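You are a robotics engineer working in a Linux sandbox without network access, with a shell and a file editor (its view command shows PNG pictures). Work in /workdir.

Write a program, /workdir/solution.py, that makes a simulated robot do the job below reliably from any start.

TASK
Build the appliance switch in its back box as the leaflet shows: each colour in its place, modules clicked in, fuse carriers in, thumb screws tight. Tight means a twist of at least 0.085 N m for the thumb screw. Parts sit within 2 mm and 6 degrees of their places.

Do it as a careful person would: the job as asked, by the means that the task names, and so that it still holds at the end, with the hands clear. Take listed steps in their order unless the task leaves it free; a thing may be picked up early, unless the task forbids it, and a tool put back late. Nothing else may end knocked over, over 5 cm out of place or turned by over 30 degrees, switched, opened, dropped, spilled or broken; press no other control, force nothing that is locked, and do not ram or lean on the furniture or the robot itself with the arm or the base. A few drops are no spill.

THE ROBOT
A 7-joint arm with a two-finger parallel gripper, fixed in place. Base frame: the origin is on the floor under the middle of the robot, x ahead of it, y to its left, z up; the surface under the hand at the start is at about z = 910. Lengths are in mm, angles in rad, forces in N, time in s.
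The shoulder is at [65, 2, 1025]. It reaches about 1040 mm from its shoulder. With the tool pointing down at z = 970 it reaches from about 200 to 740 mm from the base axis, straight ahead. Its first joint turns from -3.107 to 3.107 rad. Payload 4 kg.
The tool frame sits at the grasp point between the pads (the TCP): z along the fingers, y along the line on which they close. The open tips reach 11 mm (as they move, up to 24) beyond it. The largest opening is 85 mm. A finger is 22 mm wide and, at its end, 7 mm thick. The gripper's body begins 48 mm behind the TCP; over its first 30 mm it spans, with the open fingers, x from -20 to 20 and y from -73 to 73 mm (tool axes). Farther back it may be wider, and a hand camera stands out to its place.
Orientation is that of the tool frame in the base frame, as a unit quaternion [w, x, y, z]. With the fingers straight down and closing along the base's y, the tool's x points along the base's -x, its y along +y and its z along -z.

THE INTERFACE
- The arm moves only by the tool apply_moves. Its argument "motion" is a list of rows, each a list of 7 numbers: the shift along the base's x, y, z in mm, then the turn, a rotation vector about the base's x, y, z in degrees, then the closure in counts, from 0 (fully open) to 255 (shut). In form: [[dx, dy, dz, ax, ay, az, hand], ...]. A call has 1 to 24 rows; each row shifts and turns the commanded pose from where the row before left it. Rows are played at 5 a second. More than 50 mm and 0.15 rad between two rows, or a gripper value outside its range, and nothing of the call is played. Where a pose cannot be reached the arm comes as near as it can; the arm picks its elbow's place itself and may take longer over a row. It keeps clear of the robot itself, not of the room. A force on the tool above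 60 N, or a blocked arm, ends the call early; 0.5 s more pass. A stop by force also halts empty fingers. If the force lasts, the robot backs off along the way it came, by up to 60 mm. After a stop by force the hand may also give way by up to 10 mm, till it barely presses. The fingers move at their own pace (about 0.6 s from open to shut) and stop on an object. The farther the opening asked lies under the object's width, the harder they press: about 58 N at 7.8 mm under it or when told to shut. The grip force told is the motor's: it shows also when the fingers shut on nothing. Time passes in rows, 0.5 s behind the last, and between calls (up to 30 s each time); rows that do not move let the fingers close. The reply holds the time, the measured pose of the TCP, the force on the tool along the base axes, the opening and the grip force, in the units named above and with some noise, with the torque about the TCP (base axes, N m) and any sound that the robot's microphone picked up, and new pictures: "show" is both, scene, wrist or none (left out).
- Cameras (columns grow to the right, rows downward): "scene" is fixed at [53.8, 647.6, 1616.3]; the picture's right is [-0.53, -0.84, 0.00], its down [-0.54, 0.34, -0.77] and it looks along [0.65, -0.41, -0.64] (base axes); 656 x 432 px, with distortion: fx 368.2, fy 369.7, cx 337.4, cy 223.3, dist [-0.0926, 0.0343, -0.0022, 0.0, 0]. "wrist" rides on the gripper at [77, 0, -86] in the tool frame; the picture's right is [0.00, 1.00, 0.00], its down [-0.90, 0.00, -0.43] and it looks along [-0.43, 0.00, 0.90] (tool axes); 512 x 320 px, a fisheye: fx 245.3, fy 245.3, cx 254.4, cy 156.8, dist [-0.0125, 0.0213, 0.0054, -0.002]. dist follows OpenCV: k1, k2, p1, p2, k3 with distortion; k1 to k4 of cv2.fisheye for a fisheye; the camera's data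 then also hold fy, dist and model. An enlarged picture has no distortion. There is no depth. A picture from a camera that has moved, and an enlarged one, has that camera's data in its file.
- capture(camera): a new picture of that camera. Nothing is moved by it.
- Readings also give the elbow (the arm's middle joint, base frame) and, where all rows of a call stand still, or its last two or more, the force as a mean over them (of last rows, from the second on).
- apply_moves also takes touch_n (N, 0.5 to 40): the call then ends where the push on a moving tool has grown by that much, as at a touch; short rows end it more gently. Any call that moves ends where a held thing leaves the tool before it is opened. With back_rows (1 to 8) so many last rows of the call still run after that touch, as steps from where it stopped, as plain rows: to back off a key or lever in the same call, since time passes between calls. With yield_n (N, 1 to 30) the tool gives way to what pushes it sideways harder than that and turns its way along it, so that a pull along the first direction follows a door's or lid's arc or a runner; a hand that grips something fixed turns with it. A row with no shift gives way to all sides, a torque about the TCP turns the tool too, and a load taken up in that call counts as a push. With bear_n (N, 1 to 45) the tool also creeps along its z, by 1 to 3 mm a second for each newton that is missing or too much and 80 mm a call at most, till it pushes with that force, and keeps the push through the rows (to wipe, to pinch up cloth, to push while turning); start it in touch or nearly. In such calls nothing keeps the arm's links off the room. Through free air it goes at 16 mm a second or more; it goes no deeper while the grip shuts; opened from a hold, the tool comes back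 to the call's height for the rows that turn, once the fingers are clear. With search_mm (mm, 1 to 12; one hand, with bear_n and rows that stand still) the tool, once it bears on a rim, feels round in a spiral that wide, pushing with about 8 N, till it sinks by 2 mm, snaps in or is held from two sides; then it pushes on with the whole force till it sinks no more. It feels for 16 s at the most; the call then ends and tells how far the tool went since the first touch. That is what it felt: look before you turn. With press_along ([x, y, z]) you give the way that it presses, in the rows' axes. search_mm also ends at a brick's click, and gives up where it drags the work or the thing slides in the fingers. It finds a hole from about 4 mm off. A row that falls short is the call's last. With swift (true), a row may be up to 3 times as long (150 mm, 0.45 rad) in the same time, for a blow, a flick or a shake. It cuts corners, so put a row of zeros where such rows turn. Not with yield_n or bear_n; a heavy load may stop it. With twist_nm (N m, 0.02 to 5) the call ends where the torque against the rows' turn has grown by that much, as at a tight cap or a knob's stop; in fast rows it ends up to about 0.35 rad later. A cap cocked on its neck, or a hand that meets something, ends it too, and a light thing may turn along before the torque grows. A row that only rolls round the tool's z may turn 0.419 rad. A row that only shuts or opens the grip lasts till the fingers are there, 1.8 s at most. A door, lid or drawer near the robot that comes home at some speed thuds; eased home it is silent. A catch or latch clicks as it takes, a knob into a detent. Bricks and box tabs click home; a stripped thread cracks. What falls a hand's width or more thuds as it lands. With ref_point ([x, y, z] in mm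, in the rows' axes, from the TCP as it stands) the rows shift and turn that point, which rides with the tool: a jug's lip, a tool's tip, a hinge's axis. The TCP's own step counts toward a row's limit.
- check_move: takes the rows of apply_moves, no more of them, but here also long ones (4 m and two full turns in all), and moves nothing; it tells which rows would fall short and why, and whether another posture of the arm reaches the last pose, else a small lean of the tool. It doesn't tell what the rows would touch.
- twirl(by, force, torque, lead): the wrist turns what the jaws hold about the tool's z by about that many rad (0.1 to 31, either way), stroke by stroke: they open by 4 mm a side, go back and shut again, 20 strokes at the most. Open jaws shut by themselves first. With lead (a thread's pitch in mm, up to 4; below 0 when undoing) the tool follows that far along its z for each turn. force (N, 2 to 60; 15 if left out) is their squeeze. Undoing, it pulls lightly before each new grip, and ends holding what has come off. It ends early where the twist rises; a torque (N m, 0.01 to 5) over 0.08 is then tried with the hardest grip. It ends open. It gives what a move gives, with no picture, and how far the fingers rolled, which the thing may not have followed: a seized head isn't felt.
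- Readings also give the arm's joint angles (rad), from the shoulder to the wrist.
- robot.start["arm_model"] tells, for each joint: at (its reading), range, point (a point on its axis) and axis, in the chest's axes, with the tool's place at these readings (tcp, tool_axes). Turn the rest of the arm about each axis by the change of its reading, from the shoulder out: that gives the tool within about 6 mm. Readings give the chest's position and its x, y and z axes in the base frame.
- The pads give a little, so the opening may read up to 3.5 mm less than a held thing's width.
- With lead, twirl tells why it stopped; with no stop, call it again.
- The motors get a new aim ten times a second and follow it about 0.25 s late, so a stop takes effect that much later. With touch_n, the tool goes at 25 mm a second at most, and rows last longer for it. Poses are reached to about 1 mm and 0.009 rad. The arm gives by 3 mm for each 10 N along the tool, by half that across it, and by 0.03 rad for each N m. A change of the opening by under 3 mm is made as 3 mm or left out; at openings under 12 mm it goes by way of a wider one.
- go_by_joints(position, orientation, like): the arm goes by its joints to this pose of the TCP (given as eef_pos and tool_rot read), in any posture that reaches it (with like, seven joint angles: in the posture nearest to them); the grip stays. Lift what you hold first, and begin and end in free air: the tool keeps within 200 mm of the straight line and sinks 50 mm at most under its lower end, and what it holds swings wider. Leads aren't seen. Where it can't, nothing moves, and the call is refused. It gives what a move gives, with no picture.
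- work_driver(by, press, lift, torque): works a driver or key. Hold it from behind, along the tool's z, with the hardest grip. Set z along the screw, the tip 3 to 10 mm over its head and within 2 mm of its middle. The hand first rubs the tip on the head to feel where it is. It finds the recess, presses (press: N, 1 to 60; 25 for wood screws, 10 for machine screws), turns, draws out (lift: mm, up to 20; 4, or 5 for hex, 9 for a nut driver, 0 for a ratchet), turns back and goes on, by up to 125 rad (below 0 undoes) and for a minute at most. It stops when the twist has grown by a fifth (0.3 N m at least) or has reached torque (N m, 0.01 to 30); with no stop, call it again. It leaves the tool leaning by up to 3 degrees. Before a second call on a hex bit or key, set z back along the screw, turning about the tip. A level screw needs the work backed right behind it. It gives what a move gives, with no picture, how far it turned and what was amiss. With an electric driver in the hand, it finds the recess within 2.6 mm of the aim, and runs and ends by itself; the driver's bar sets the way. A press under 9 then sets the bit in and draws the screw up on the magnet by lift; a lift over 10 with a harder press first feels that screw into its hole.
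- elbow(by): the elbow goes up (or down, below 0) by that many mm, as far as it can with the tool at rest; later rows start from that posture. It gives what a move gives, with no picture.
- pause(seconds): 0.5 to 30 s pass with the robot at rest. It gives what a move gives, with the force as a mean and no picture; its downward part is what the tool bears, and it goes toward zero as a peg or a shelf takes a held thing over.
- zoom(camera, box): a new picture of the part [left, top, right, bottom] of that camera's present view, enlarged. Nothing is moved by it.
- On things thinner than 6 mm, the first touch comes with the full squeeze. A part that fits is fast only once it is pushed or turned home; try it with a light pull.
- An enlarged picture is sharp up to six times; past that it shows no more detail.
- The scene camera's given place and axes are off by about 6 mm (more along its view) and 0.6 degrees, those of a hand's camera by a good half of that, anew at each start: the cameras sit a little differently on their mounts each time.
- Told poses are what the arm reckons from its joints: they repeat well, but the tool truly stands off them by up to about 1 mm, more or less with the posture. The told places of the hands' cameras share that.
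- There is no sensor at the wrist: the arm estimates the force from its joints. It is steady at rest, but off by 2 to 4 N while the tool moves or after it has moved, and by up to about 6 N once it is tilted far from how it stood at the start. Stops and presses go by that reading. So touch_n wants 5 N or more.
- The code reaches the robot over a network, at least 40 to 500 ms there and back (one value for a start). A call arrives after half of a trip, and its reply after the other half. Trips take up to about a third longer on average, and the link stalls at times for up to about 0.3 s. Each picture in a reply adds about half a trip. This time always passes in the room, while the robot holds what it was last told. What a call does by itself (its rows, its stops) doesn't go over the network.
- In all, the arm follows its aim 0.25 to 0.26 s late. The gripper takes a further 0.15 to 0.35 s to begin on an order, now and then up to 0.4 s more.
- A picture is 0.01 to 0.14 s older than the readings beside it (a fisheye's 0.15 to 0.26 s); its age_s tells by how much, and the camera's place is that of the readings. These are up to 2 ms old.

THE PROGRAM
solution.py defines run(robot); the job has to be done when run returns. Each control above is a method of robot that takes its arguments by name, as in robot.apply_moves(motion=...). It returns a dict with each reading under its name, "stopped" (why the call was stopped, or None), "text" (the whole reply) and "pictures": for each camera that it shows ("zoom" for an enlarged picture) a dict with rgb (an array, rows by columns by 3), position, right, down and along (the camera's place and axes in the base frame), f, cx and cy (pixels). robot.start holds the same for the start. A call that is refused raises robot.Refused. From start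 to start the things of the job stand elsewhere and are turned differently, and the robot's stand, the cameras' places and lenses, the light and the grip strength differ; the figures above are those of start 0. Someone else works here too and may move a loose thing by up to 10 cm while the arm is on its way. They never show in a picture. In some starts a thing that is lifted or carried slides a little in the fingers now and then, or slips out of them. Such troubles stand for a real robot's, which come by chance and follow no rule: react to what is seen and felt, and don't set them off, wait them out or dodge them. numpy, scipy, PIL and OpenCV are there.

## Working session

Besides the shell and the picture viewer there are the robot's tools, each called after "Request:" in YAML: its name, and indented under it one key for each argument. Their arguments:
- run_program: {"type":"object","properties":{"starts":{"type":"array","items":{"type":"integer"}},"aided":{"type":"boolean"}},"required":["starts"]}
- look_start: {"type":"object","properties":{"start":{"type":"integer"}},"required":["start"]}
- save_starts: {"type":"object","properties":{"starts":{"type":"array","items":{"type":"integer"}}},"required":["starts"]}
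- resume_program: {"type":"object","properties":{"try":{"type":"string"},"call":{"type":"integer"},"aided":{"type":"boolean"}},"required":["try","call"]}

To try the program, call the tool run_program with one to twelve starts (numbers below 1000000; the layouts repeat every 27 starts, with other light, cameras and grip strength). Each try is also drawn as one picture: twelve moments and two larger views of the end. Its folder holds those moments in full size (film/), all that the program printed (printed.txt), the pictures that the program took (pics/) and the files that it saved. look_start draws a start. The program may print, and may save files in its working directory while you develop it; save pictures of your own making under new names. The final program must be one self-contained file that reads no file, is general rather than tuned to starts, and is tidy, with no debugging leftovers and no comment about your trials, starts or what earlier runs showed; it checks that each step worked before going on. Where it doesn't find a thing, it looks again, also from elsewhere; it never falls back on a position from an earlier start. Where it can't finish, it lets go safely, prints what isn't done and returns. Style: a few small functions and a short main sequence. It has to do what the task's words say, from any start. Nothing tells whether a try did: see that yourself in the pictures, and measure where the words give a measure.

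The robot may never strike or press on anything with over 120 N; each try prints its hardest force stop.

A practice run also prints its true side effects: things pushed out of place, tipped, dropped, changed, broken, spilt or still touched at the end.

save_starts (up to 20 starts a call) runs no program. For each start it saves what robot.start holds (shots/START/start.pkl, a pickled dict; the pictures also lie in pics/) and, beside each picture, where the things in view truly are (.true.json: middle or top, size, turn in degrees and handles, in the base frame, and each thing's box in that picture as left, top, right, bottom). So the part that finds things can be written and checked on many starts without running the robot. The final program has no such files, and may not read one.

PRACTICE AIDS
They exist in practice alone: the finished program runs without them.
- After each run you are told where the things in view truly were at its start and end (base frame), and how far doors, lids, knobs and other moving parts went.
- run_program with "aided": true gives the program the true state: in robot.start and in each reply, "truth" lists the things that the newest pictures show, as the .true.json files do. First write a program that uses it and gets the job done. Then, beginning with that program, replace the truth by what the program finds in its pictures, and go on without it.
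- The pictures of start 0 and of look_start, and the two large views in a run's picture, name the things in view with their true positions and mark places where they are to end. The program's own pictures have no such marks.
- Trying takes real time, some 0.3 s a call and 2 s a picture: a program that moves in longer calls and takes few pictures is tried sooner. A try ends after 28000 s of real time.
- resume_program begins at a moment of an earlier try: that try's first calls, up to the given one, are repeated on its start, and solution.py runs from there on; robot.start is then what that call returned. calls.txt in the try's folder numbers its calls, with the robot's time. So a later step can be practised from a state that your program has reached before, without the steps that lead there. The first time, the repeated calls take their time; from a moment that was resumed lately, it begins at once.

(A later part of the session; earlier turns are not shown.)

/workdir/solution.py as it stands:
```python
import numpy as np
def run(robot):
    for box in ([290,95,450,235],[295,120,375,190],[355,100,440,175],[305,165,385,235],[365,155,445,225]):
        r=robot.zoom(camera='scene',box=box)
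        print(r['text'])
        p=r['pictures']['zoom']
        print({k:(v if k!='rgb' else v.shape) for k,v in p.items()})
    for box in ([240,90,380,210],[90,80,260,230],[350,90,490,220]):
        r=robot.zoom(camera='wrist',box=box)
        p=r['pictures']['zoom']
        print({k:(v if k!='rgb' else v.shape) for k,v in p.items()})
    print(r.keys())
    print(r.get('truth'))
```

View /workdir/runs/003_start0/film.png

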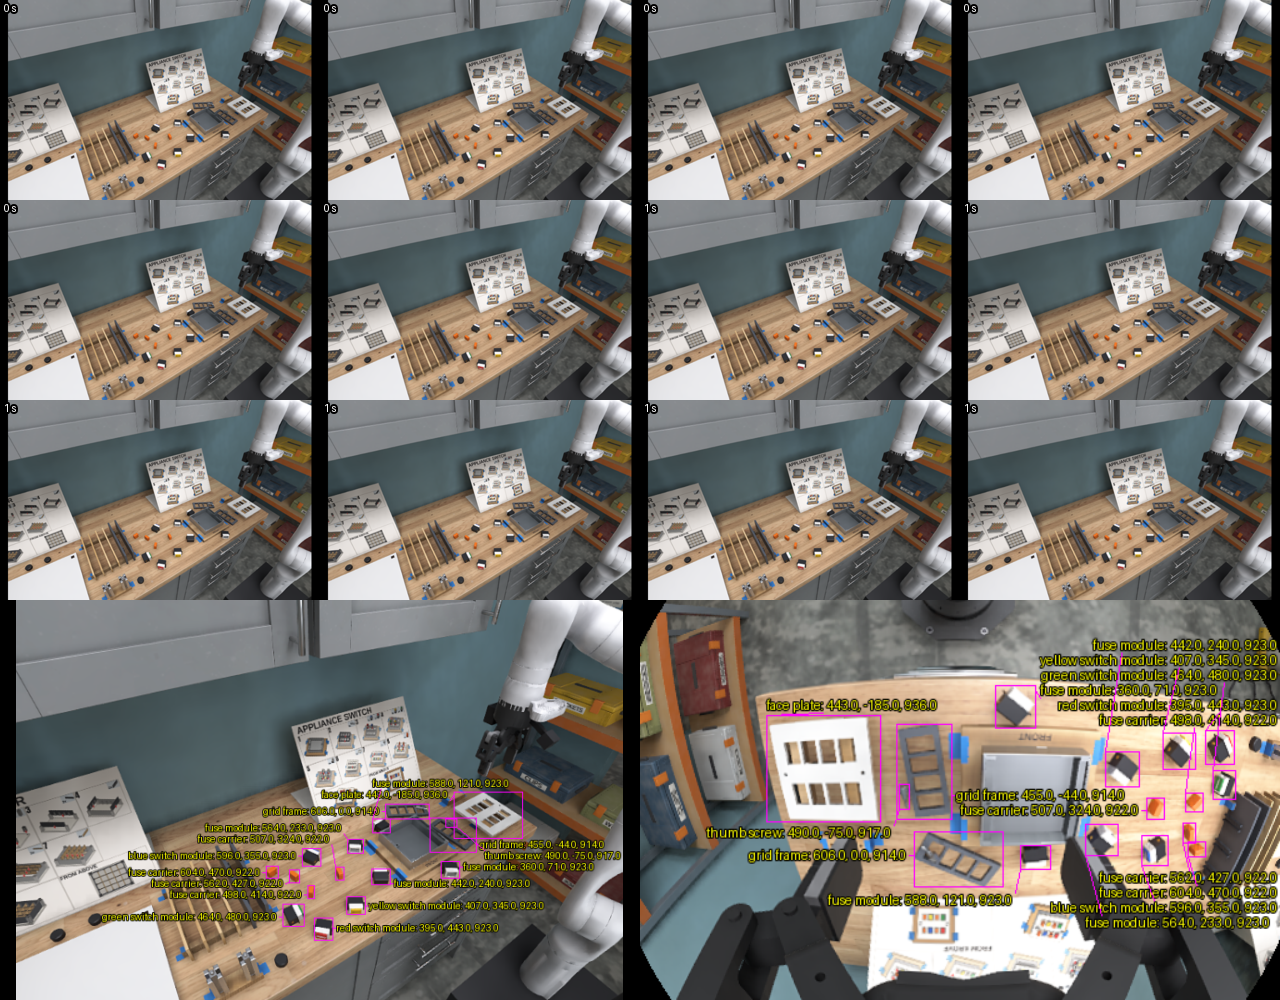

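```bash
cd /workdir; python3 -c "
import cv2, numpy as np
r=lambda i: cv2.imread(f'runs/003_start0/pics/00{i}_zoom.png')
cv2.imwrite('v/a.png',np.vstack([np.hstack([r(2),r(3)]),np.hstack([r(4),r(5)])]))
cv2.imwrite('v/b.png',np.hstack([r(6),r(7),r(8)]))
"
```

```text
(no output)
```

View /workdir/v/a.png

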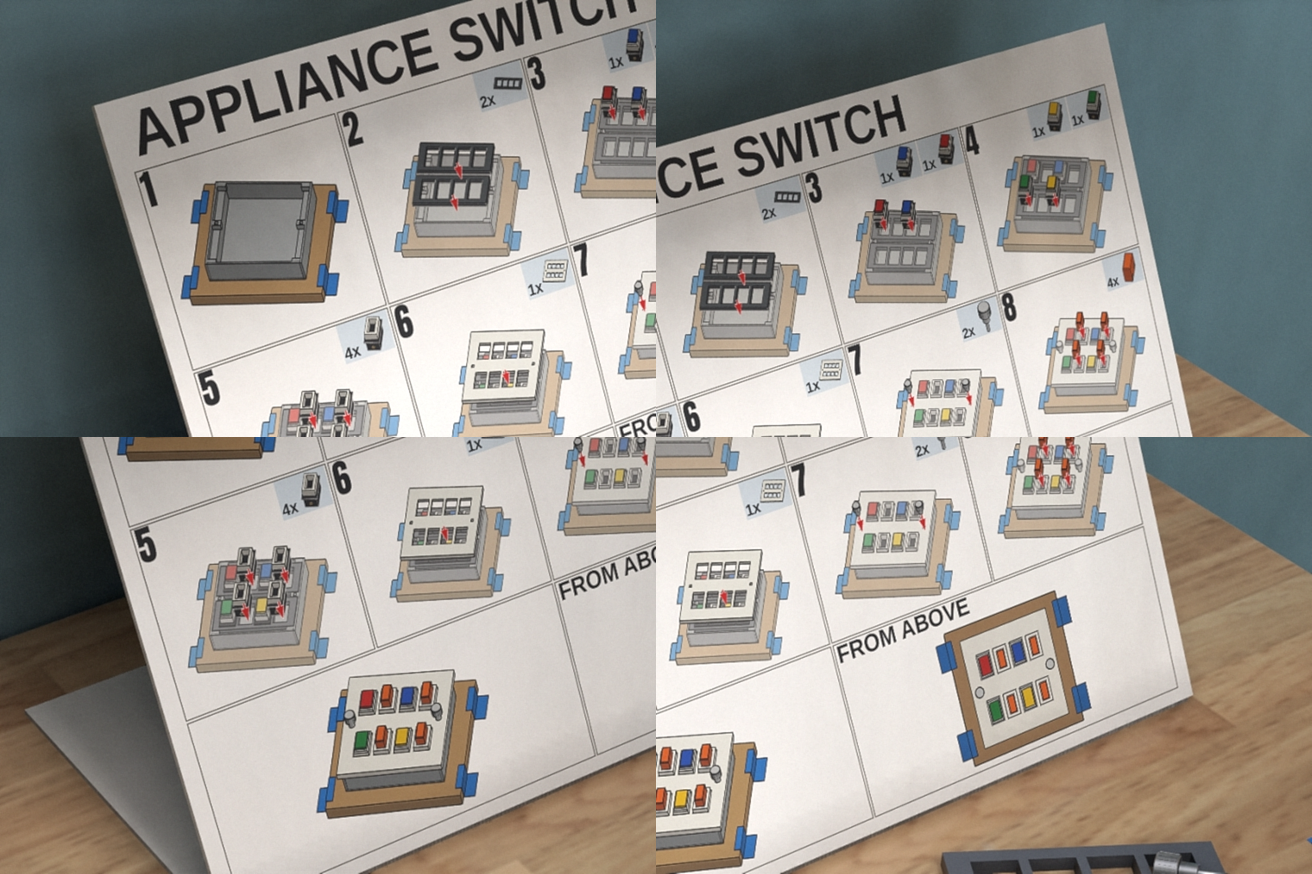

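View /workdir/v/b.png

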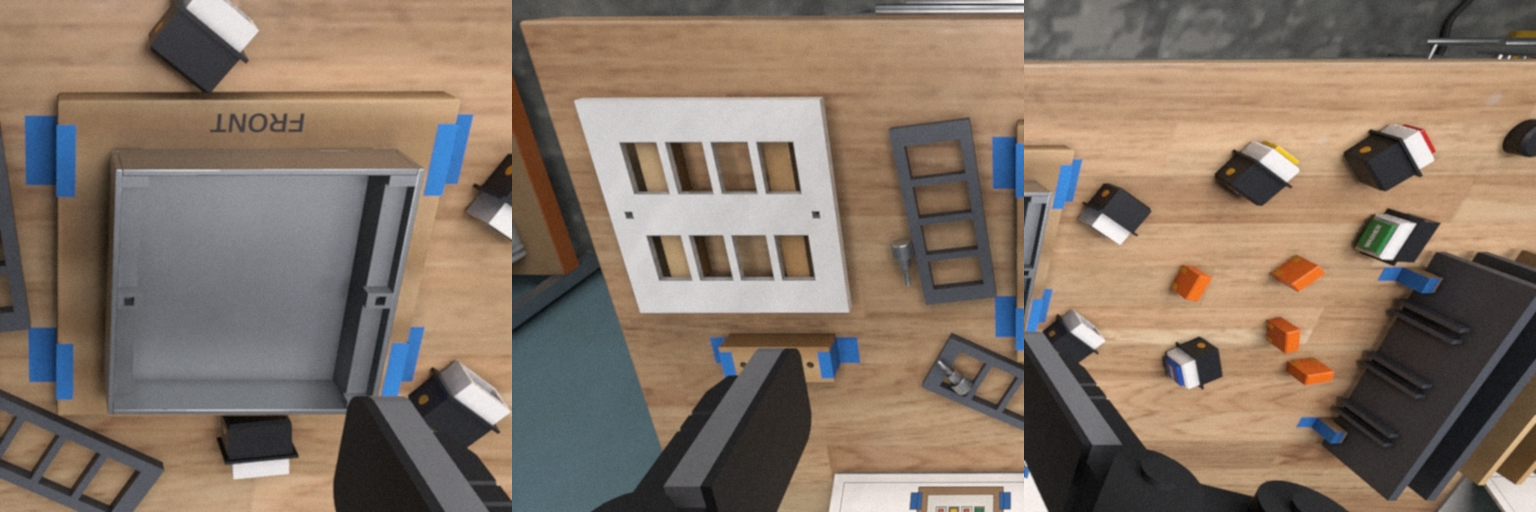

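```bash
cd /workdir; python3 -c "
import json
for s in range(14):
    T={}
    for c in ('scene','wrist'):
        for t in json.load(open(f'shots/{s}/pics/000_{c}.true.json'))['things']:
            T[(t['name'],tuple(t['centre']))]=t
    print('--',s,len(T))
    print('; '.join('%s %s y%d t%d'%(t['name'].replace(' module','').replace(' switch',''),[int(x) for x in t['centre']],t['yaw'],t['tilt']) for k,t in sorted(T.items())))
"
```

```text
-- 0 16
blue [596, 355, 923] y116 t84; face plate [443, -185, 936] y-90 t0; fuse carrier [498, 414, 922] y50 t0; fuse carrier [507, 324, 922] y-101 t0; fuse carrier [562, 427, 922] y-71 t0; fuse carrier [604, 470, 922] y12 t0; fuse [360, 71, 923] y-37 t84; fuse [442, 240, 923] y148 t84; fuse [564, 233, 923] y-36 t84; fuse [588, 121, 923] y-173 t86; green [464, 480, 923] y85 t84; grid frame [455, -44, 914] y7 t0; grid frame [606, 0, 914] y-119 t0; red [395, 443, 923] y-43 t84; thumb screw [490, -75, 917] y-83 t89; yellow [407, 345, 923] y-31 t84
-- 1 16
blue [589, 382, 923] y-78 t84; face plate [543, -185, 936] y-90 t0; fuse carrier [479, 241, 922] y-145 t0; fuse carrier [690, 30, 922] y-150 t0; fuse carrier [716, 416, 922] y138 t0; fuse carrier [757, 244, 922] y-50 t0; fuse [591, 215, 923] y-97 t84; fuse [627, 458, 923] y93 t84; fuse [695, 136, 923] y149 t84; fuse [728, 358, 923] y52 t84; green [622, 286, 923] y176 t84; grid frame [547, -57, 914] y24 t0; grid frame [701, -36, 914] y176 t0; red [686, 208, 923] y85 t84; thumb screw [699, -257, 917] y-141 t90; yellow [497, 491, 923] y91 t84
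-- 2 16
blue [425, 258, 923] y44 t85; face plate [493, -135, 936] y-90 t0; fuse carrier [407, 357, 922] y-146 t0; fuse carrier [412, 157, 922] y146 t0; fuse carrier [448, 462, 922] y90 t0; fuse carrier [640, 128, 922] y-110 t0; fuse [518, 415, 923] y-75 t84; fuse [596, 325, 923] y15 t84; fuse [645, 242, 923] y-121 t84; fuse [669, 336, 923] y106 t84; green [511, 491, 923] y60 t84; grid frame [500, 11, 914] y4 t0; grid frame [673, -40, 914] y16 t0; red [603, 509, 923] y-80 t84; thumb screw [397, -105, 917] y95 t90; yellow [521, 323, 923] y-152 t84
-- 3 16
blue [477, -446, 923] y69 t84; face plate [147, -479, 936] y-135 t0; fuse carrier [403, -420, 922] y-23 t0; fuse carrier [470, -131, 922] y-22 t0; fuse carrier [521, -115, 922] y-137 t0; fuse carrier [603, -272, 922] y-7 t0; fuse [583, 10, 923] y63 t84; fuse [605, -99, 923] y-127 t84; fuse [654, -152, 923] y136 t84; fuse [759, -170, 923] y-103 t84; green [498, -32, 923] y-34 t84; grid frame [240, -394, 914] y-22 t0; grid frame [381, -683, 914] y-80 t0; red [539, -317, 923] y-160 t84; thumb screw [333, -450, 917] y103 t90; yellow [407, -162, 923] y178 t84
-- 4 16
blue [567, 501, 923] y63 t84; face plate [493, -135, 936] y-90 t0; fuse carrier [557, 444, 922] y-43 t0; fuse carrier [615, 423, 922] y-136 t0; fuse carrier [679, 317, 922] y159 t0; fuse carrier [769, 480, 922] y-10 t0; fuse [414, 316, 923] y58 t84; fuse [643, 160, 923] y-132 t84; fuse [657, 235, 923] y75 t84; fuse [673, 389, 923] y62 t84; green [606, 303, 923] y-128 t84; grid frame [464, 19, 914] y8 t0; grid frame [623, 15, 914] y12 t0; red [420, 387, 923] y156 t84; thumb screw [651, -126, 917] y-34 t90; yellow [513, 315, 923] y21 t84
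-- 5 16
blue [657, 130, 923] y12 t84; face plate [543, -285, 936] y-90 t0; fuse carrier [470, 300, 922] y106 t0; fuse carrier [483, 342, 922] y51 t0; fuse carrier [550, 133, 922] y-25 t0; fuse carrier [749, 139, 922] y-45 t0; fuse [565, 349, 923] y-122 t84; fuse [638, 210, 923] y112 t84; fuse [716, -26, 923] y43 t84; fuse [818, 319, 923] y138 t84; green [727, 290, 923] y88 t84; grid frame [629, -133, 914] y-10 t0; grid frame [802, -222, 914] y173 t0; red [456, -123, 923] y8 t84; thumb screw [731, -90, 917] y21 t90; yellow [635, 328, 923] y-27 t84
-- 6 16
blue [664, 199, 923] y-19 t84; face plate [543, -335, 936] y-90 t0; fuse carrier [461, -123, 922] y-5 t0; fuse carrier [519, 120, 922] y11 t0; fuse carrier [523, 69, 922] y151 t0; fuse carrier [784, 222, 922] y-19 t0; fuse [456, -26, 923] y-59 t84; fuse [552, 197, 923] y-90 t84; fuse [644, 122, 923] y48 t84; fuse [728, -44, 923] y62 t84; green [555, 301, 923] y-18 t84; grid frame [516, -240, 914] y29 t0; grid frame [729, -161, 914] y-104 t0; red [662, 298, 923] y93 t84; thumb screw [720, -293, 917] y-35 t90; yellow [731, 63, 923] y-102 t84
-- 7 16
blue [320, 380, 923] y-109 t84; face plate [343, -35, 936] y-90 t0; fuse carrier [274, 287, 922] y45 t0; fuse carrier [385, 406, 922] y152 t0; fuse carrier [409, 549, 922] y-59 t0; fuse carrier [465, 446, 922] y-50 t0; fuse [404, 610, 923] y-155 t84; fuse [523, 175, 923] y83 t84; fuse [528, 466, 923] y-43 t84; fuse [536, 539, 923] y115 t84; green [325, 489, 923] y-116 t84; grid frame [439, 76, 914] y12 t0; grid frame [612, -38, 914] y87 t0; red [286, 611, 923] y-9 t84; thumb screw [630, 50, 917] y-84 t90; yellow [508, 251, 923] y130 t84
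-- 8 16
blue [562, 216, 923] y48 t84; face plate [543, -285, 936] y-90 t0; fuse carrier [505, 309, 922] y-2 t0; fuse carrier [605, 154, 922] y101 t0; fuse carrier [682, 191, 922] y-72 t0; fuse carrier [753, -55, 922] y9 t0; fuse [479, 381, 923] y-122 t84; fuse [557, 362, 923] y101 t84; fuse [622, 316, 923] y154 t84; fuse [770, 284, 923] y163 t84; green [636, 246, 923] y164 t84; grid frame [541, -165, 914] y-22 t0; grid frame [713, -136, 914] y-8 t0; red [740, 30, 923] y106 t84; thumb screw [660, -132, 922] y74 t108; yellow [478, 206, 923] y40 t84
-- 9 16
blue [758, 320, 923] y-119 t84; face plate [543, -285, 936] y-90 t0; fuse carrier [494, 113, 922] y-72 t0; fuse carrier [560, 298, 922] y-110 t0; fuse carrier [605, 281, 922] y72 t0; fuse carrier [615, 107, 922] y-94 t0; fuse [484, 189, 923] y-81 t84; fuse [491, 289, 923] y-114 t84; fuse [560, 170, 923] y-3 t84; fuse [672, 162, 923] y-68 t84; green [748, 227, 923] y-137 t84; grid frame [668, -149, 914] y6 t0; grid frame [781, -288, 914] y76 t0; red [651, 336, 923] y34 t84; thumb screw [706, -59, 917] y-54 t90; yellow [753, 72, 923] y15 t84
-- 10 16
blue [319, 189, 923] y170 t84; face plate [550, 76, 936] y-45 t0; fuse carrier [119, 481, 922] y-125 t0; fuse carrier [161, 650, 922] y-126 t0; fuse carrier [254, 469, 922] y67 t0; fuse carrier [286, 580, 922] y-91 t0; fuse [69, 535, 923] y10 t84; fuse [203, 614, 923] y-170 t84; fuse [256, 262, 923] y-127 t84; fuse [432, 474, 923] y127 t84; green [224, 518, 923] y147 t84; grid frame [550, 283, 914] y36 t0; grid frame [764, 341, 914] y140 t0; red [260, 366, 923] y-61 t84; thumb screw [562, 236, 917] y-82 t89; yellow [253, 676, 923] y-49 t84
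-- 11 16
blue [508, 180, 923] y-150 t84; face plate [543, -285, 936] y-90 t0; fuse carrier [614, 122, 922] y-125 t0; fuse carrier [696, 176, 922] y108 t0; fuse carrier [734, 114, 922] y-172 t0; fuse carrier [751, -31, 922] y-52 t0; fuse [462, 61, 923] y-162 t84; fuse [533, 358, 923] y176 t84; fuse [538, 276, 923] y30 t84; fuse [631, 182, 923] y-13 t84; green [627, 292, 923] y-6 t84; grid frame [539, -139, 914] y-4 t0; grid frame [733, -161, 914] y3 t0; red [721, 278, 923] y117 t84; thumb screw [727, -175, 919] y61 t98; yellow [741, 355, 923] y-97 t84
-- 12 16
blue [461, 225, 923] y-167 t84; face plate [493, -185, 936] y-90 t0; fuse carrier [423, 289, 922] y3 t0; fuse carrier [606, 288, 922] y158 t0; fuse carrier [638, 204, 922] y119 t0; fuse carrier [735, 75, 922] y148 t0; fuse [473, 305, 923] y134 t84; fuse [512, 420, 923] y-136 t84; fuse [669, 356, 923] y171 t84; fuse [696, 256, 923] y156 t84; green [487, 528, 923] y-79 t84; grid frame [459, -59, 914] y-177 t0; grid frame [725, -156, 914] y-42 t0; red [691, 138, 923] y16 t84; thumb screw [601, -255, 917] y114 t90; yellow [625, 451, 923] y41 t84
-- 13 16
blue [597, 218, 923] y34 t84; face plate [543, -285, 936] y-90 t0; fuse carrier [463, -23, 922] y88 t0; fuse carrier [530, 145, 922] y122 t0; fuse carrier [583, 140, 922] y-58 t0; fuse carrier [701, 223, 922] y-177 t0; fuse [511, 223, 923] y-118 t84; fuse [721, 31, 923] y-94 t84; fuse [722, 341, 923] y45 t84; fuse [746, 120, 923] y-16 t84; green [451, 328, 923] y-91 t84; grid frame [551, -159, 914] y0 t0; grid frame [704, -199, 914] y-2 t0; red [530, 336, 923] y134 t84; thumb screw [781, -358, 917] y152 t90; yellow [456, 129, 923] y18 t84
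```

```bash
cd /workdir
cat > lib0.py <<'EOF'
import numpy as np, pickle
from scipy.spatial.transform import Rotation as Ro
DOWN=np.diag([-1.,1,-1])
def Rz(a): return Ro.from_euler('z',a,degrees=True).as_matrix()
def Ry(a): return Ro.from_euler('y',a,degrees=True).as_matrix()
def Rx(a): return Ro.from_euler('x',a,degrees=True).as_matrix()
def qR(q): return Ro.from_quat([q[1],q[2],q[3],q[0]]).as_matrix()
class Arm:
    def __init__(s,robot,hand=0):
        s.r=robot; s.last=robot.start; s.hand=hand; s.log=[]
    @property
    def p(s): return np.array(s.last['eef_pos'],float)
    @property
    def R(s): return qR(s.last['tool_rot'])
    def rows(s,rows,**k):
        s.last=s.r.apply_moves(motion=[[float(x) for x in r] for r in rows],**k); return s.last
    def go(s,p,R=None,hand=None,step=40,**k):
        if hand is not None: s.hand=hand
        R=s.R if R is None else R
        d=np.array(p,float)-s.p; w=Ro.from_matrix(R@s.R.T).as_rotvec()
        n=int(max(1,np.ceil(np.linalg.norm(d)/step),np.ceil(np.linalg.norm(w)/0.14)))
        row=list(d/n)+list(np.degrees(w)/n)+[s.hand]
        while n>0:
            s.rows([row]*min(n,24),**k); n-=24
            if s.last['stopped']: print('STOP',s.last['stopped']); break
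        return s.last
    def grip(s,h):
        s.hand=h; return s.rows([[0]*6+[h]])
    def shot(s,name,box=None,cam='wrist'):
        r=s.r.zoom(camera=cam,box=box) if box else s.r.capture(camera=cam)
        pic=r['pictures']['zoom' if box else cam]
        s.log.append(dict(name=name,pic=pic,p=s.p,R=s.R,truth=r.get('truth'),opening=s.last['opening'],q=s.last['joint angles']))
        return pic
    def zoom_at(s,name,P,half=43):
        c=s.p+s.R@np.array([77,0,-86.]); Rc=s.R@np.array([[0,1,0],[-.9023,0,-.4311],[-.4311,0,.9023]]).T
        v=Rc.T@(np.array(P)-c); r=np.hypot(v[0],v[1]); th=np.arctan2(r,v[2])
        u=np.array([254.4,156.8])+245.3*th*v[:2]/max(r,1e-9)
        return s.shot(name,[int(u[0]-half),int(u[1]-half),int(u[0]+half),int(u[1]+half)])
    def save(s): pickle.dump(s.log,open('log.pkl','wb'))
EOF
cat lib0.py > solution.py; cat >> solution.py <<'EOF'
def run(robot):
    a=Arm(robot)
    # camera straight down: tool tilted
    Rc=Ry(25.5)@DOWN
    def cam(c,R):
        return np.array(c)-R@np.array([77,0,-86.])
    r=a.go(cam([470,95,1150],Rc),Rc); print(r['text'])
    a.shot('box'); a.zoom_at('box',[470,95,940],110); a.zoom_at('boxl',[470,30,940]); a.zoom_at('boxr',[470,160,940])
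    r=a.go(cam([455,-44,1100],Rc),Rc); print(r['text'])
    a.shot('frame'); a.zoom_at('frame',[455,-44,914],100); a.zoom_at('screw',[490,-75,917])
    r=a.go(cam([443,-185,1130],Rc),Rc); print(r['text'])
    a.shot('plate'); a.zoom_at('plate',[443,-185,940],110)
    r=a.go(cam([560,-185,1130],Rc),Rc); print(r['text'])
    a.shot('holder'); a.zoom_at('holder',[560,-185,920],70)
    r=a.go(cam([407,345,1130],Rc),Rc); print(r['text'])
    r=a.go(cam([407,345,1080],Rc),Rc); print(r['text'])
    a.shot('mods'); a.zoom_at('yellow',[407,345,923],50); a.zoom_at('red',[395,443,923]); a.zoom_at('fuse',[442,240,923]); a.zoom_at('green',[464,480,923]);  a.zoom_at('carrier',[507,324,922])
    a.save()
EOF
```

```text
(no output)
```

Request:
run_program:
  starts: [0]
  aided: true

```text
start 0: the program crashed; ended at 8 s after 15 calls; force stops 0; side effects: none; picture: runs/004_start0/film.png
truly, at the start (base frame, mm): grid frame middle [455.0, -44.0, 914.0], turned 7.0 degrees; grid frame middle [606.0, 0.0, 914.0], turned -119.0 degrees; fuse carrier middle [507.0, 324.0, 922.0], turned -101.0 degrees; fuse carrier middle [562.0, 427.0, 922.0], turned -71.0 degrees; fuse carrier middle [498.0, 414.0, 922.0], turned 50.0 degrees; fuse carrier middle [604.0, 470.0, 922.0], turned 12.0 degrees; face plate middle [443.0, -185.0, 936.0], turned -90.0 degrees; red switch module middle [395.0, 443.0, 923.0], turned -43.0 degrees; fuse module middle [360.0, 71.0, 923.0], turned -37.0 degrees; blue switch module middle [596.0, 355.0, 923.0], turned 116.0 degrees; fuse module middle [564.0, 233.0, 923.0], turned -36.0 degrees; green switch module middle [464.0, 480.0, 923.0], turned 85.0 degrees; fuse module middle [588.0, 121.0, 923.0], turned -173.0 degrees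; yellow switch module middle [407.0, 345.0, 923.0], turned -31.0 degrees; fuse module middle [442.0, 240.0, 923.0], turned 148.0 degrees; thumb screw middle [490.0, -75.0, 917.0], turned -83.0 degrees
truly, at the end (base frame, mm): grid frame middle [455.0, -44.0, 914.0], turned 7.0 degrees; grid frame middle [606.0, 0.0, 914.0], turned -119.0 degrees; fuse carrier middle [507.0, 324.0, 922.0], turned -101.0 degrees; fuse carrier middle [562.0, 427.0, 922.0], turned -71.0 degrees; fuse carrier middle [498.0, 414.0, 922.0], turned 50.0 degrees; fuse carrier middle [604.0, 470.0, 922.0], turned 12.0 degrees; face plate middle [443.0, -185.0, 936.0], turned -90.0 degrees; red switch module middle [395.0, 443.0, 923.0], turned -43.0 degrees; fuse module middle [360.0, 71.0, 923.0], turned -37.0 degrees; blue switch module middle [596.0, 355.0, 923.0], turned 116.0 degrees; fuse module middle [564.0, 233.0, 923.0], turned -36.0 degrees; green switch module middle [464.0, 480.0, 923.0], turned 85.0 degrees; fuse module middle [588.0, 121.0, 923.0], turned -173.0 degrees; yellow switch module middle [407.0, 345.0, 923.0], turned -31.0 degrees; fuse module middle [442.0, 240.0, 923.0], turned 148.0 degrees; thumb screw middle [490.0, -75.0, 917.0], turned -83.0 degrees
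1, 0.3, 1024.7]
chest axes: [[1.0, 0.0001, 0.0001], [-0.0001, 1.0, 0.0], [-0.0001, 0.0, 1.0]]
t: 3.5
eef_pos: [486.7, -45.4, 989.9]
tool_rot: [-0.221, -0.001, 0.975, 0.006]
wrist_force: [1.2, 1.5, -0.6]
moment: [-0.2, 0.19, 0.07]
opening: 85.1
grip_force: 0.1
joint angles: [2.505, -0.939, 1.909, 1.211, 0.656, 1.922, 2.665]
elbow: [337.9, -189.1, 1278.1]
joints allow a turn about the tool's z of: [6.283, -0.524]
chest position: [-0.0, 0.3, 1024.7]
chest axes: [[1.0, 0.0, 0.0], [0.0, 1.0, 0.0], [0.0, 0.0, 1.0]]
t: 5.8
eef_pos: [476.3, -183.5, 1019.1]
tool_rot: [-0.22, 0.003, 0.976, -0.002]
wrist_force: [0.4, 1.0, 0.0]
moment: [-0.09, -0.05, -0.05]
opening: 85.1
grip_force: 0.1
joint angles: [2.327, -0.932, 1.927, 1.068, 0.785, 2.053, 2.969]
elbow: [298.9, -234.2, 1281.0]
joints allow a turn about the tool's z of: [6.283, 0.0]
chest position: [-0.0, 0.3, 1024.7]
chest axes: [[1.0, 0.0, 0.0], [0.0, 1.0, 0.0], [0.0, 0.0, 1.0]]
t: 7.5
eef_pos: [503.8, -184.3, 1017.7]
tool_rot: [-0.216, 0.004, 0.976, -0.005]
wrist_force: [1.7, -0.7, 0.6]
moment: [0.15, 0.08, -0.13]
opening: 85.1
grip_force: 0.1
joint angles: [2.423, -0.932, 2.068, 0.939, 0.759, 2.049, 3.058]
elbow: [321.9, -208.8, 1280.1]
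out of reach, approached as far as the arm can: row 1 (row 1: joint 6, 7 at its end (1 is at the shoulder); short by 11.0 mm and 0.0 rad)
joints allow a turn about the tool's z of: [6.283, 0.0]
chest position: [-0.0, 0.3, 1024.7]
chest axes: [[1.0, 0.0, 0.0], [0.0, 1.0, 0.0], [0.0, 0.0, 1.0]]
Traceback (most recent call last):
  File "solution.py", line 53, in run
    a.shot('holder'); a.zoom_at('holder',[560,-185,920],70)
                      ~~~~~~~~~^^^^^^^^^^^^^^^^^^^^^^^^^^^^
  File "solution.py", line 38, in zoom_at
    return s.shot(name,[int(u[0]-half),int(u[1]-half),int(u[0]+half),int(u[1]+half)])
           ~~~~~~^^^^^^^^^^^^^^^^^^^^^^^^^^^^^^^^^^^^^^^^^^^^^^^^^^^^^^^^^^^^^^^^^^^^
  File "solution.py", line 30, in shot
    r=s.r.zoom(camera=cam,box=box) if box else s.r.capture(camera=cam)
      ~~~~~~~~^^^^^^^^^^^^^^^^^^^^
Refused: 324 is not a number from 0 to 320
```

```bash
cd /workdir; ls runs/004_start0/pics runs/004_start0; cat > sheet.py <<'EOF'
import sys,glob,cv2,numpy as np
def sheet(files,out,cols=3,size=512):
    ims=[]
    for f in files:
        im=cv2.imread(f) if isinstance(f,str) else f
        s=size/max(im.shape[:2]); 
        if s!=1: im=cv2.resize(im,None,fx=s,fy=s,interpolation=cv2.INTER_AREA if s<1 else cv2.INTER_CUBIC)
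        if isinstance(f,str): cv2.putText(im,f.split('/')[-1][:-4],(3,14),0,0.5,(0,255,255),1)
        ims.append(im)
    H=max(i.shape[0] for i in ims); W=max(i.shape[1] for i in ims)
    rows=(len(ims)+cols-1)//cols
    o=np.zeros((rows*H,min(cols,len(ims))*W,3),np.uint8)
    for k,i in enumerate(ims): o[k//cols*H:k//cols*H+i.shape[0],k%cols*W:k%cols*W+i.shape[1]]=i
    cv2.imwrite(out,o)
if __name__=='__main__':
    sheet(sys.argv[4:],sys.argv[1],int(sys.argv[2]),int(sys.argv[3]))
EOF
python3 sheet.py v/a.png 3 512 runs/004_start0/pics/*zoom.png
```

```text
runs/004_start0:
calls.txt
film
film.png
pics
printed.txt
solution.py

runs/004_start0/pics:
000_scene.json
000_scene.png
000_wrist.json
000_wrist.png
002_wrist.json
002_wrist.png
003_zoom.json
003_zoom.png
004_zoom.json
004_zoom.png
005_zoom.json
005_zoom.png
007_wrist.json
007_wrist.png
008_zoom.json
008_zoom.png
009_zoom.json
009_zoom.png
012_wrist.json
012_wrist.png
013_zoom.json
013_zoom.png
015_wrist.json
015_wrist.png
```

View /workdir/v/a.png

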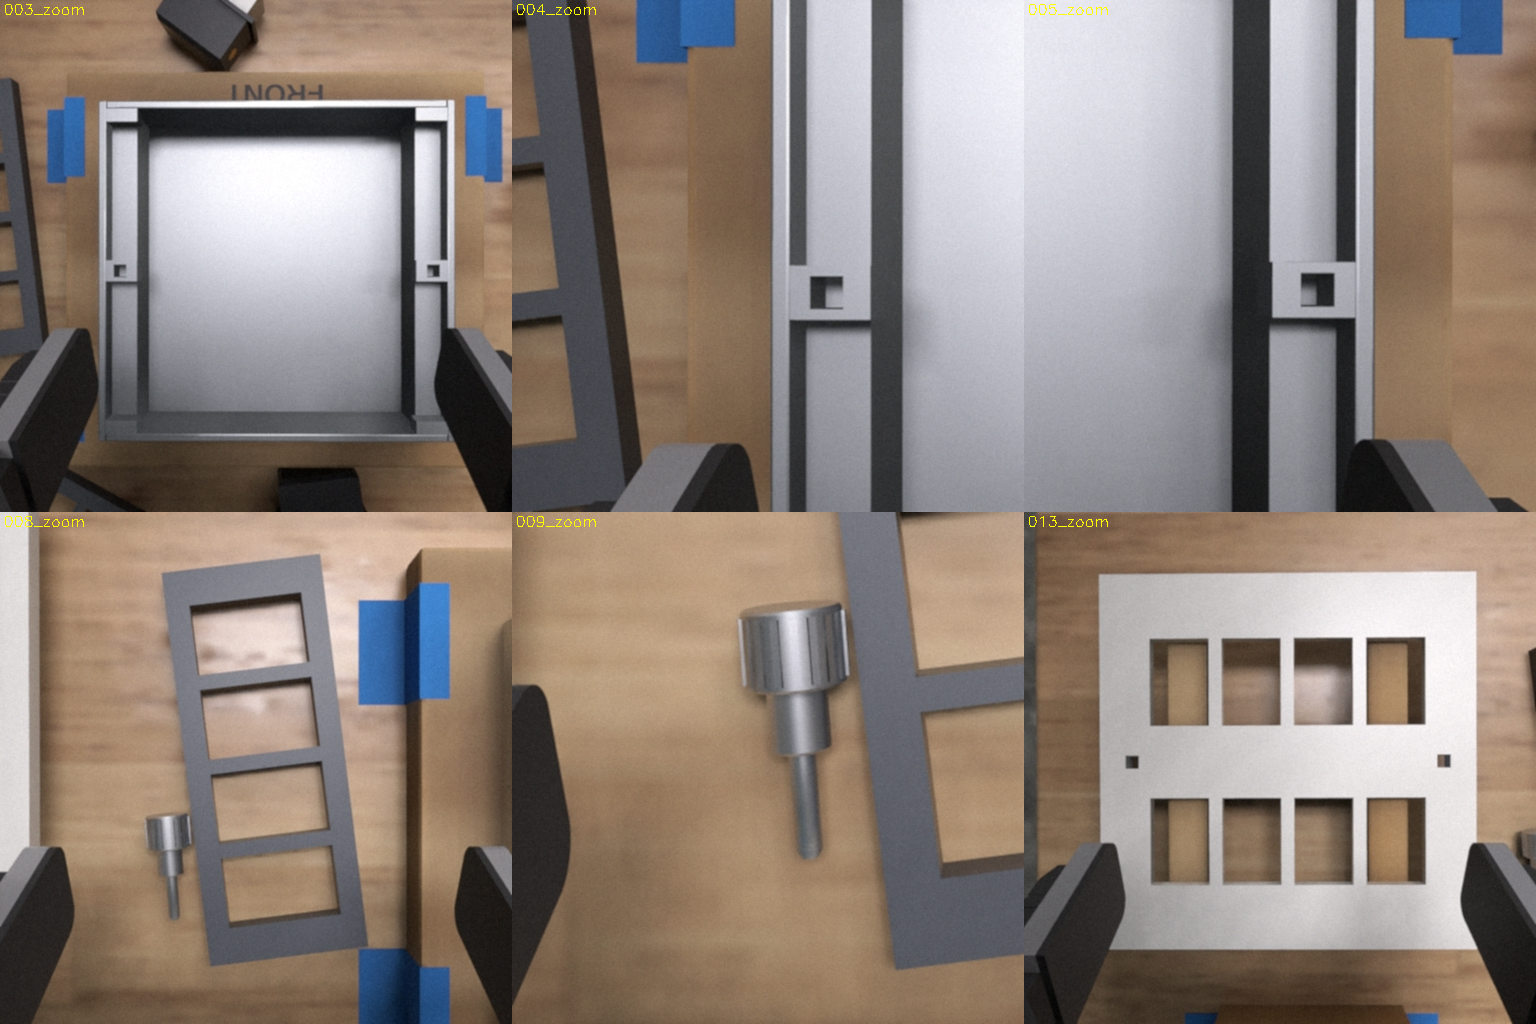

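```bash
cd /workdir; pip list 2>/dev/null | head -30; which gcc g++ cc; cat > kin.py <<'EOF'
import numpy as np
from scipy.spatial.transform import Rotation as Ro
def rot(a,t):
    K=np.array([[0,-a[2],a[1]],[a[2],0,-a[0]],[-a[1],a[0],0]])
    return np.eye(3)+np.sin(t)*K+(1-np.cos(t))*K@K
class Kin:
    def __init__(s,start):
        m=start['arm_model']; C=np.array(start['chest axes']).T; c=np.array(start['chest position'])
        s.q0=np.array(m['at']); s.lim=np.array(m['range'])
        s.pt=np.array(m['point'])@C.T+c; s.ax=np.array(m['axis'])@C.T; s.ax/=np.linalg.norm(s.ax,axis=1)[:,None]
        s.tcp=C@np.array(m['tcp'])+c; s.R0=Ro.from_matrix(C@np.array(m['tool_axes']).T).as_matrix()
    def fk(s,q):
        R=np.eye(3); t=np.zeros(3); P=[];A=[]
        for i in range(7):
            P.append(R@s.pt[i]+t); A.append(R@s.ax[i])
            r=rot(s.ax[i],q[i]-s.q0[i]); t=R@(s.pt[i]-r@s.pt[i])+t; R=R@r
        return R@s.tcp+t,R@s.R0,np.array(P),np.array(A)
    def ik(s,p,R,q,it=60):
        q=np.array(q,float)
        for k in range(it):
            x,X,P,A=s.fk(q)
            e=np.r_[(p-x)/300,Ro.from_matrix(R@X.T).as_rotvec()]
            J=np.vstack([np.cross(A,x-P).T/300,A.T])
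            mid=s.lim.mean(1); half=np.diff(s.lim)[:,0]/2
            g=-((q-mid)/half)**5*np.array([1,1,1,.2,1,1,1]); g[[2,4]]-=0.1*q[[2,4]]
            Ji=J.T@np.linalg.inv(J@J.T+1e-3*np.eye(6))
            dq=Ji@e+(np.eye(7)-Ji@J)@g*(0.2 if k<it-10 else 0)
            q=np.clip(q+dq/max(1,np.abs(dq).max()/0.4),s.lim[:,0]+.03,s.lim[:,1]-.03)
        return q,np.linalg.norm(e)
EOF
python3 -c "
import pickle,numpy as np
from kin import *
np.set_printoptions(precision=3,suppress=True)
for s in (0,2,4,9):
    d=pickle.load(open(f'shots/{s}/start.pkl','rb')); k=Kin(d)
    p,R,P,A=k.fk(np.zeros(7)); print(p,'\n',R,'\n',np.hstack([P,A]))
d=pickle.load(open(f'shots/0/start.pkl','rb')); k=Kin(d)
print(k.fk([2.423, -0.932, 2.068, 0.939, 0.759, 2.049, 3.058])[0])
"
```

```text
[  60.172    1.595 2069.31 ] 
 [[-1. -0.  0.]
 [ 0. -1. -0.]
 [ 0. -0.  1.]] 
 [[  60.       0.276  896.3      0.       0.       1.   ]
 [  60.028   -5.132 1024.7      0.       1.       0.   ]
 [  59.976  -11.411 1235.079   -0.       0.      -1.   ]
 [  60.086   -5.048 1445.497    0.       1.       0.   ]
 [  60.149    1.352 1653.86    -0.       0.      -1.   ]
 [  60.156    1.532 1759.809    0.       1.       0.   ]
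 [  60.153    1.628 1927.21    -0.       0.      -1.   ]]
[  59.994    1.337 2069.537] 
 [[-1.    -0.001  0.   ]
 [ 0.001 -1.     0.   ]
 [ 0.     0.     1.   ]] 
 [[  60.      -0.124  896.5      0.       0.       1.   ]
 [  59.942   -5.484 1024.9      0.       1.       0.   ]
 [  59.952  -11.86  1235.226    0.       0.      -1.   ]
 [  59.945   -5.472 1445.617    0.       1.       0.   ]
 [  60.001    0.812 1654.045   -0.      -0.      -1.   ]
 [  59.968    1.062 1760.037    0.001    1.      -0.   ]
 [  60.037    1.256 1927.537   -0.      -0.      -1.   ]]
[  59.768    1.19  2069.611] 
 [[-1.    -0.001  0.   ]
 [ 0.001 -1.    -0.   ]
 [ 0.    -0.     1.   ]] 
 [[  59.8     -0.024  896.5      0.       0.       1.   ]
 [  59.766   -5.358 1024.9      0.       1.       0.   ]
 [  59.826  -11.818 1235.333   -0.       0.      -1.   ]
 [  59.751   -5.432 1445.702    0.001    1.       0.   ]
 [  59.8      0.942 1654.24    -0.       0.      -1.   ]
 [  59.807    1.101 1760.109    0.001    1.       0.   ]
 [  59.803    1.279 1927.61    -0.       0.      -1.   ]]
[  59.831    1.173 2069.475] 
 [[-1. -0. -0.]
 [ 0. -1.  0.]
 [-0.  0.  1.]] 
 [[  59.8     -0.124  896.4      0.       0.       1.   ]
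 [  59.786   -5.528 1024.8      0.       1.       0.   ]
 [  59.848  -11.878 1235.178   -0.      -0.      -1.   ]
 [  59.767   -5.515 1445.552    0.       1.      -0.   ]
 [  59.778    0.931 1654.012   -0.      -0.      -1.   ]
 [  59.784    1.037 1759.974    0.       1.      -0.   ]
 [  59.814    1.226 1927.375    0.      -0.      -1.   ]]
[ 503.565 -184.218 1017.487]which: no gcc in (/usr/local/sbin:/usr/local/bin:/usr/sbin:/usr/bin:/sbin:/bin)
which: no g++ in (/usr/local/sbin:/usr/local/bin:/usr/sbin:/usr/bin:/sbin:/bin)
which: no cc in (/usr/local/sbin:/usr/local/bin:/usr/sbin:/usr/bin:/sbin:/bin)
```

```bash
cd /workdir; cat > lib1.py <<'EOF'
import numpy as np, pickle
from scipy.spatial.transform import Rotation as Ro
DOWN=np.diag([-1.,1,-1])
def Rz(a): return Ro.from_euler('z',a,degrees=True).as_matrix()
def Ry(a): return Ro.from_euler('y',a,degrees=True).as_matrix()
def Rx(a): return Ro.from_euler('x',a,degrees=True).as_matrix()
def qR(q): return Ro.from_quat([q[1],q[2],q[3],q[0]]).as_matrix()
def Rq(R): return [float(x) for x in np.roll(Ro.from_matrix(R).as_quat(),1)]
def wrap(a): return (a+np.pi)%(2*np.pi)-np.pi
LIM=np.array([3.054,2.199,3.054,2.53,3.054,2.042,3.054])
S=np.array([60,0,1024.8]); UA,FA,HA=420.7,314.3,309.5
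def postures(p,R,sw=np.radians(np.arange(-70,71,5))):
    W=np.array(p)-HA*R[:,2]; d=W-S; D=np.linalg.norm(d); u=d/D
    c=(D*D-UA*UA-FA*FA)/(2*UA*FA)
    if not np.cos(2.5)<c<np.cos(0.15): return np.zeros((0,7)),np.zeros(0)
    q4=np.arccos(c); al=np.arctan2(FA*np.sin(q4),UA+FA*c)
    side=np.cross([0,0,1],u); side/=np.linalg.norm(side); up=np.cross(u,side)
    n=np.cos(sw)[:,None]*up+np.sin(sw)[:,None]*side
    z3=np.cos(al)*u+np.sin(al)*n; y3=np.cross(n,u); x3=np.cross(y3,z3)
    R3=np.stack([x3,y3,z3],2)
    M=(R3@Ry(np.degrees(q4))).transpose(0,2,1)@(R@np.diag([-1.,-1,1]))
    def zyz(M): return np.arctan2(M[:,1,2],M[:,0,2]),np.arccos(np.clip(M[:,2,2],-1,1)),np.arctan2(M[:,2,1],-M[:,2,0])
    a,b,g=zyz(R3); e,f,h=zyz(M); out=[]
    for i in (0,1):
        for j in (0,1):
            out.append(np.stack([wrap(a+i*np.pi),b*(1-2*i),wrap(-g+i*np.pi),a*0+q4,wrap(-e+j*np.pi),f*(1-2*j),wrap(-h+j*np.pi)],1))
    return np.vstack(out),np.tile(sw,4)
def best(p,R,q0):
    Q,sw=postures(p,R)
    if not len(Q): return None
    m=LIM-np.abs(Q)
    cost=0.5*sw**2+(np.clip(0.6-m,0,9)**2).sum(1)*5+0.03*((Q-q0)**2).sum(1)+1000*(m.min(1)<0.03)
    k=cost.argmin()
    return Q[k] if cost[k]<1000 else None
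CAM=np.array([77,0,-86.]); CAMR=np.array([[0,1,0],[-.9023,0,-.4311],[-.4311,0,.9023]]).T
class Arm:
    def __init__(s,robot,hand=0):
        s.r=robot; s.last=robot.start; s.hand=hand; s.log=[]
    @property
    def p(s): return np.array(s.last['eef_pos'],float)
    @property
    def R(s): return qR(s.last['tool_rot'])
    @property
    def q(s): return np.array(s.last['joint angles'])
    def rows(s,rows,**k):
        s.last=s.r.apply_moves(motion=[[float(x) for x in r] for r in rows],**k); return s.last
    def go(s,p,R=None,hand=None,step=40,**k):
        if hand is not None: s.hand=hand
        R=s.R if R is None else R
        d=np.array(p,float)-s.p; w=Ro.from_matrix(R@s.R.T).as_rotvec()
        n=int(max(1,np.ceil(np.linalg.norm(d)/step),np.ceil(np.linalg.norm(w)/0.14)))
        row=list(d/n)+list(np.degrees(w)/n)+[s.hand]
        while n>0:
            s.rows([row]*min(n,24),**k); n-=24
            if s.last['stopped']: print('STOP',s.last['stopped']); break
        return s.last
    def jgo(s,p,R):
        q=best(p,R,s.q)
        if q is None: print('unreachable',p); return None
        t=s.last['t']; q0=s.q
        try: s.last=s.r.go_by_joints(position=[float(x) for x in p],orientation=Rq(R),like=[float(x) for x in q])
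        except s.r.Refused as e: print('refused',e); return None
        print('jgo dt %.1f'%(s.last['t']-t),'err',(s.p-p).round(1),np.degrees(Ro.from_matrix(s.R@R.T).as_rotvec()).round(2),'from',q0.round(2),'like',q.round(2),'dq',(s.q-q).round(2),s.last['stopped'])
        return s.last
    def grip(s,h):
        s.hand=h; return s.rows([[0]*6+[h]])
    def shot(s,name,box=None,cam='wrist'):
        r=s.r.zoom(camera=cam,box=box) if box else s.r.capture(camera=cam)
        pic=r['pictures']['zoom' if box else cam]
        s.log.append(dict(name=name,pic=pic,p=s.p,R=s.R,truth=r.get('truth'),opening=s.last['opening'],q=s.last['joint angles']))
        return pic
    def zoom_at(s,name,P,half=43):
        c=s.p+s.R@CAM; Rc=s.R@CAMR
        v=Rc.T@(np.array(P)-c); r=np.hypot(v[0],v[1]); th=np.arctan2(r,v[2])
        u=np.array([254.4,156.8])+245.3*th*v[:2]/max(r,1e-9)
        u=np.clip(u,half,[512-half,320-half])
        return s.shot(name,[int(u[0]-half),int(u[1]-half),int(u[0]+half),int(u[1]+half)])
    def look(s,P,dist,yaw,tilt):
        # camera on the side 'yaw+180', looking along azimuth yaw, tilt from the vertical
        R=Rz(yaw)@Ry(25.5-tilt)@DOWN
        c=np.array(P)-dist*(R@CAMR)[:,2]; p=c-R@CAM
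        if s.p[2]<1040: s.go([s.p[0],s.p[1],1050])
        if s.jgo([p[0],p[1],max(p[2],1050)],R) is None: return False
        if p[2]<1050: s.go(p,R)
        return True
    def save(s): pickle.dump(s.log,open('log.pkl','wb'))
EOF
cat lib1.py > solution.py; cat >> solution.py <<'EOF'
def run(robot):
    a=Arm(robot)
    Y=[407,345,923]; F=[442,240,923]
    for name,P,yaw0 in (('yellow',Y,-31),('fuse',F,148)):
        for yaw,tilt in ((0,25),(90,60),(-90,60),(0,60),(180,60)):
            if a.look(P,210,yaw0+yaw,tilt): a.zoom_at(name,P)
    for yaw,tilt in ((0,45),(90,50),(-90,50)):
        if a.look([470,95,945],250,yaw,tilt): a.zoom_at('box',[470,95,945],95)
    for yaw,tilt in ((0,70),(90,60)):
        if a.look([443,-185,925],270,yaw,tilt): a.zoom_at('plate',[443,-185,925],95)
    if a.look([560,-185,920],220,0,30): a.zoom_at('holder',[560,-185,920],70)
    if a.look([507,324,922],200,-50,45): a.zoom_at('carrier',[507,324,922])
    for h in (100,200,255):
        r=a.grip(h); print(h,r['opening']); a.shot('fingers')
    print(r['text'])
    a.save()
EOF
```

```text
(no output)
```

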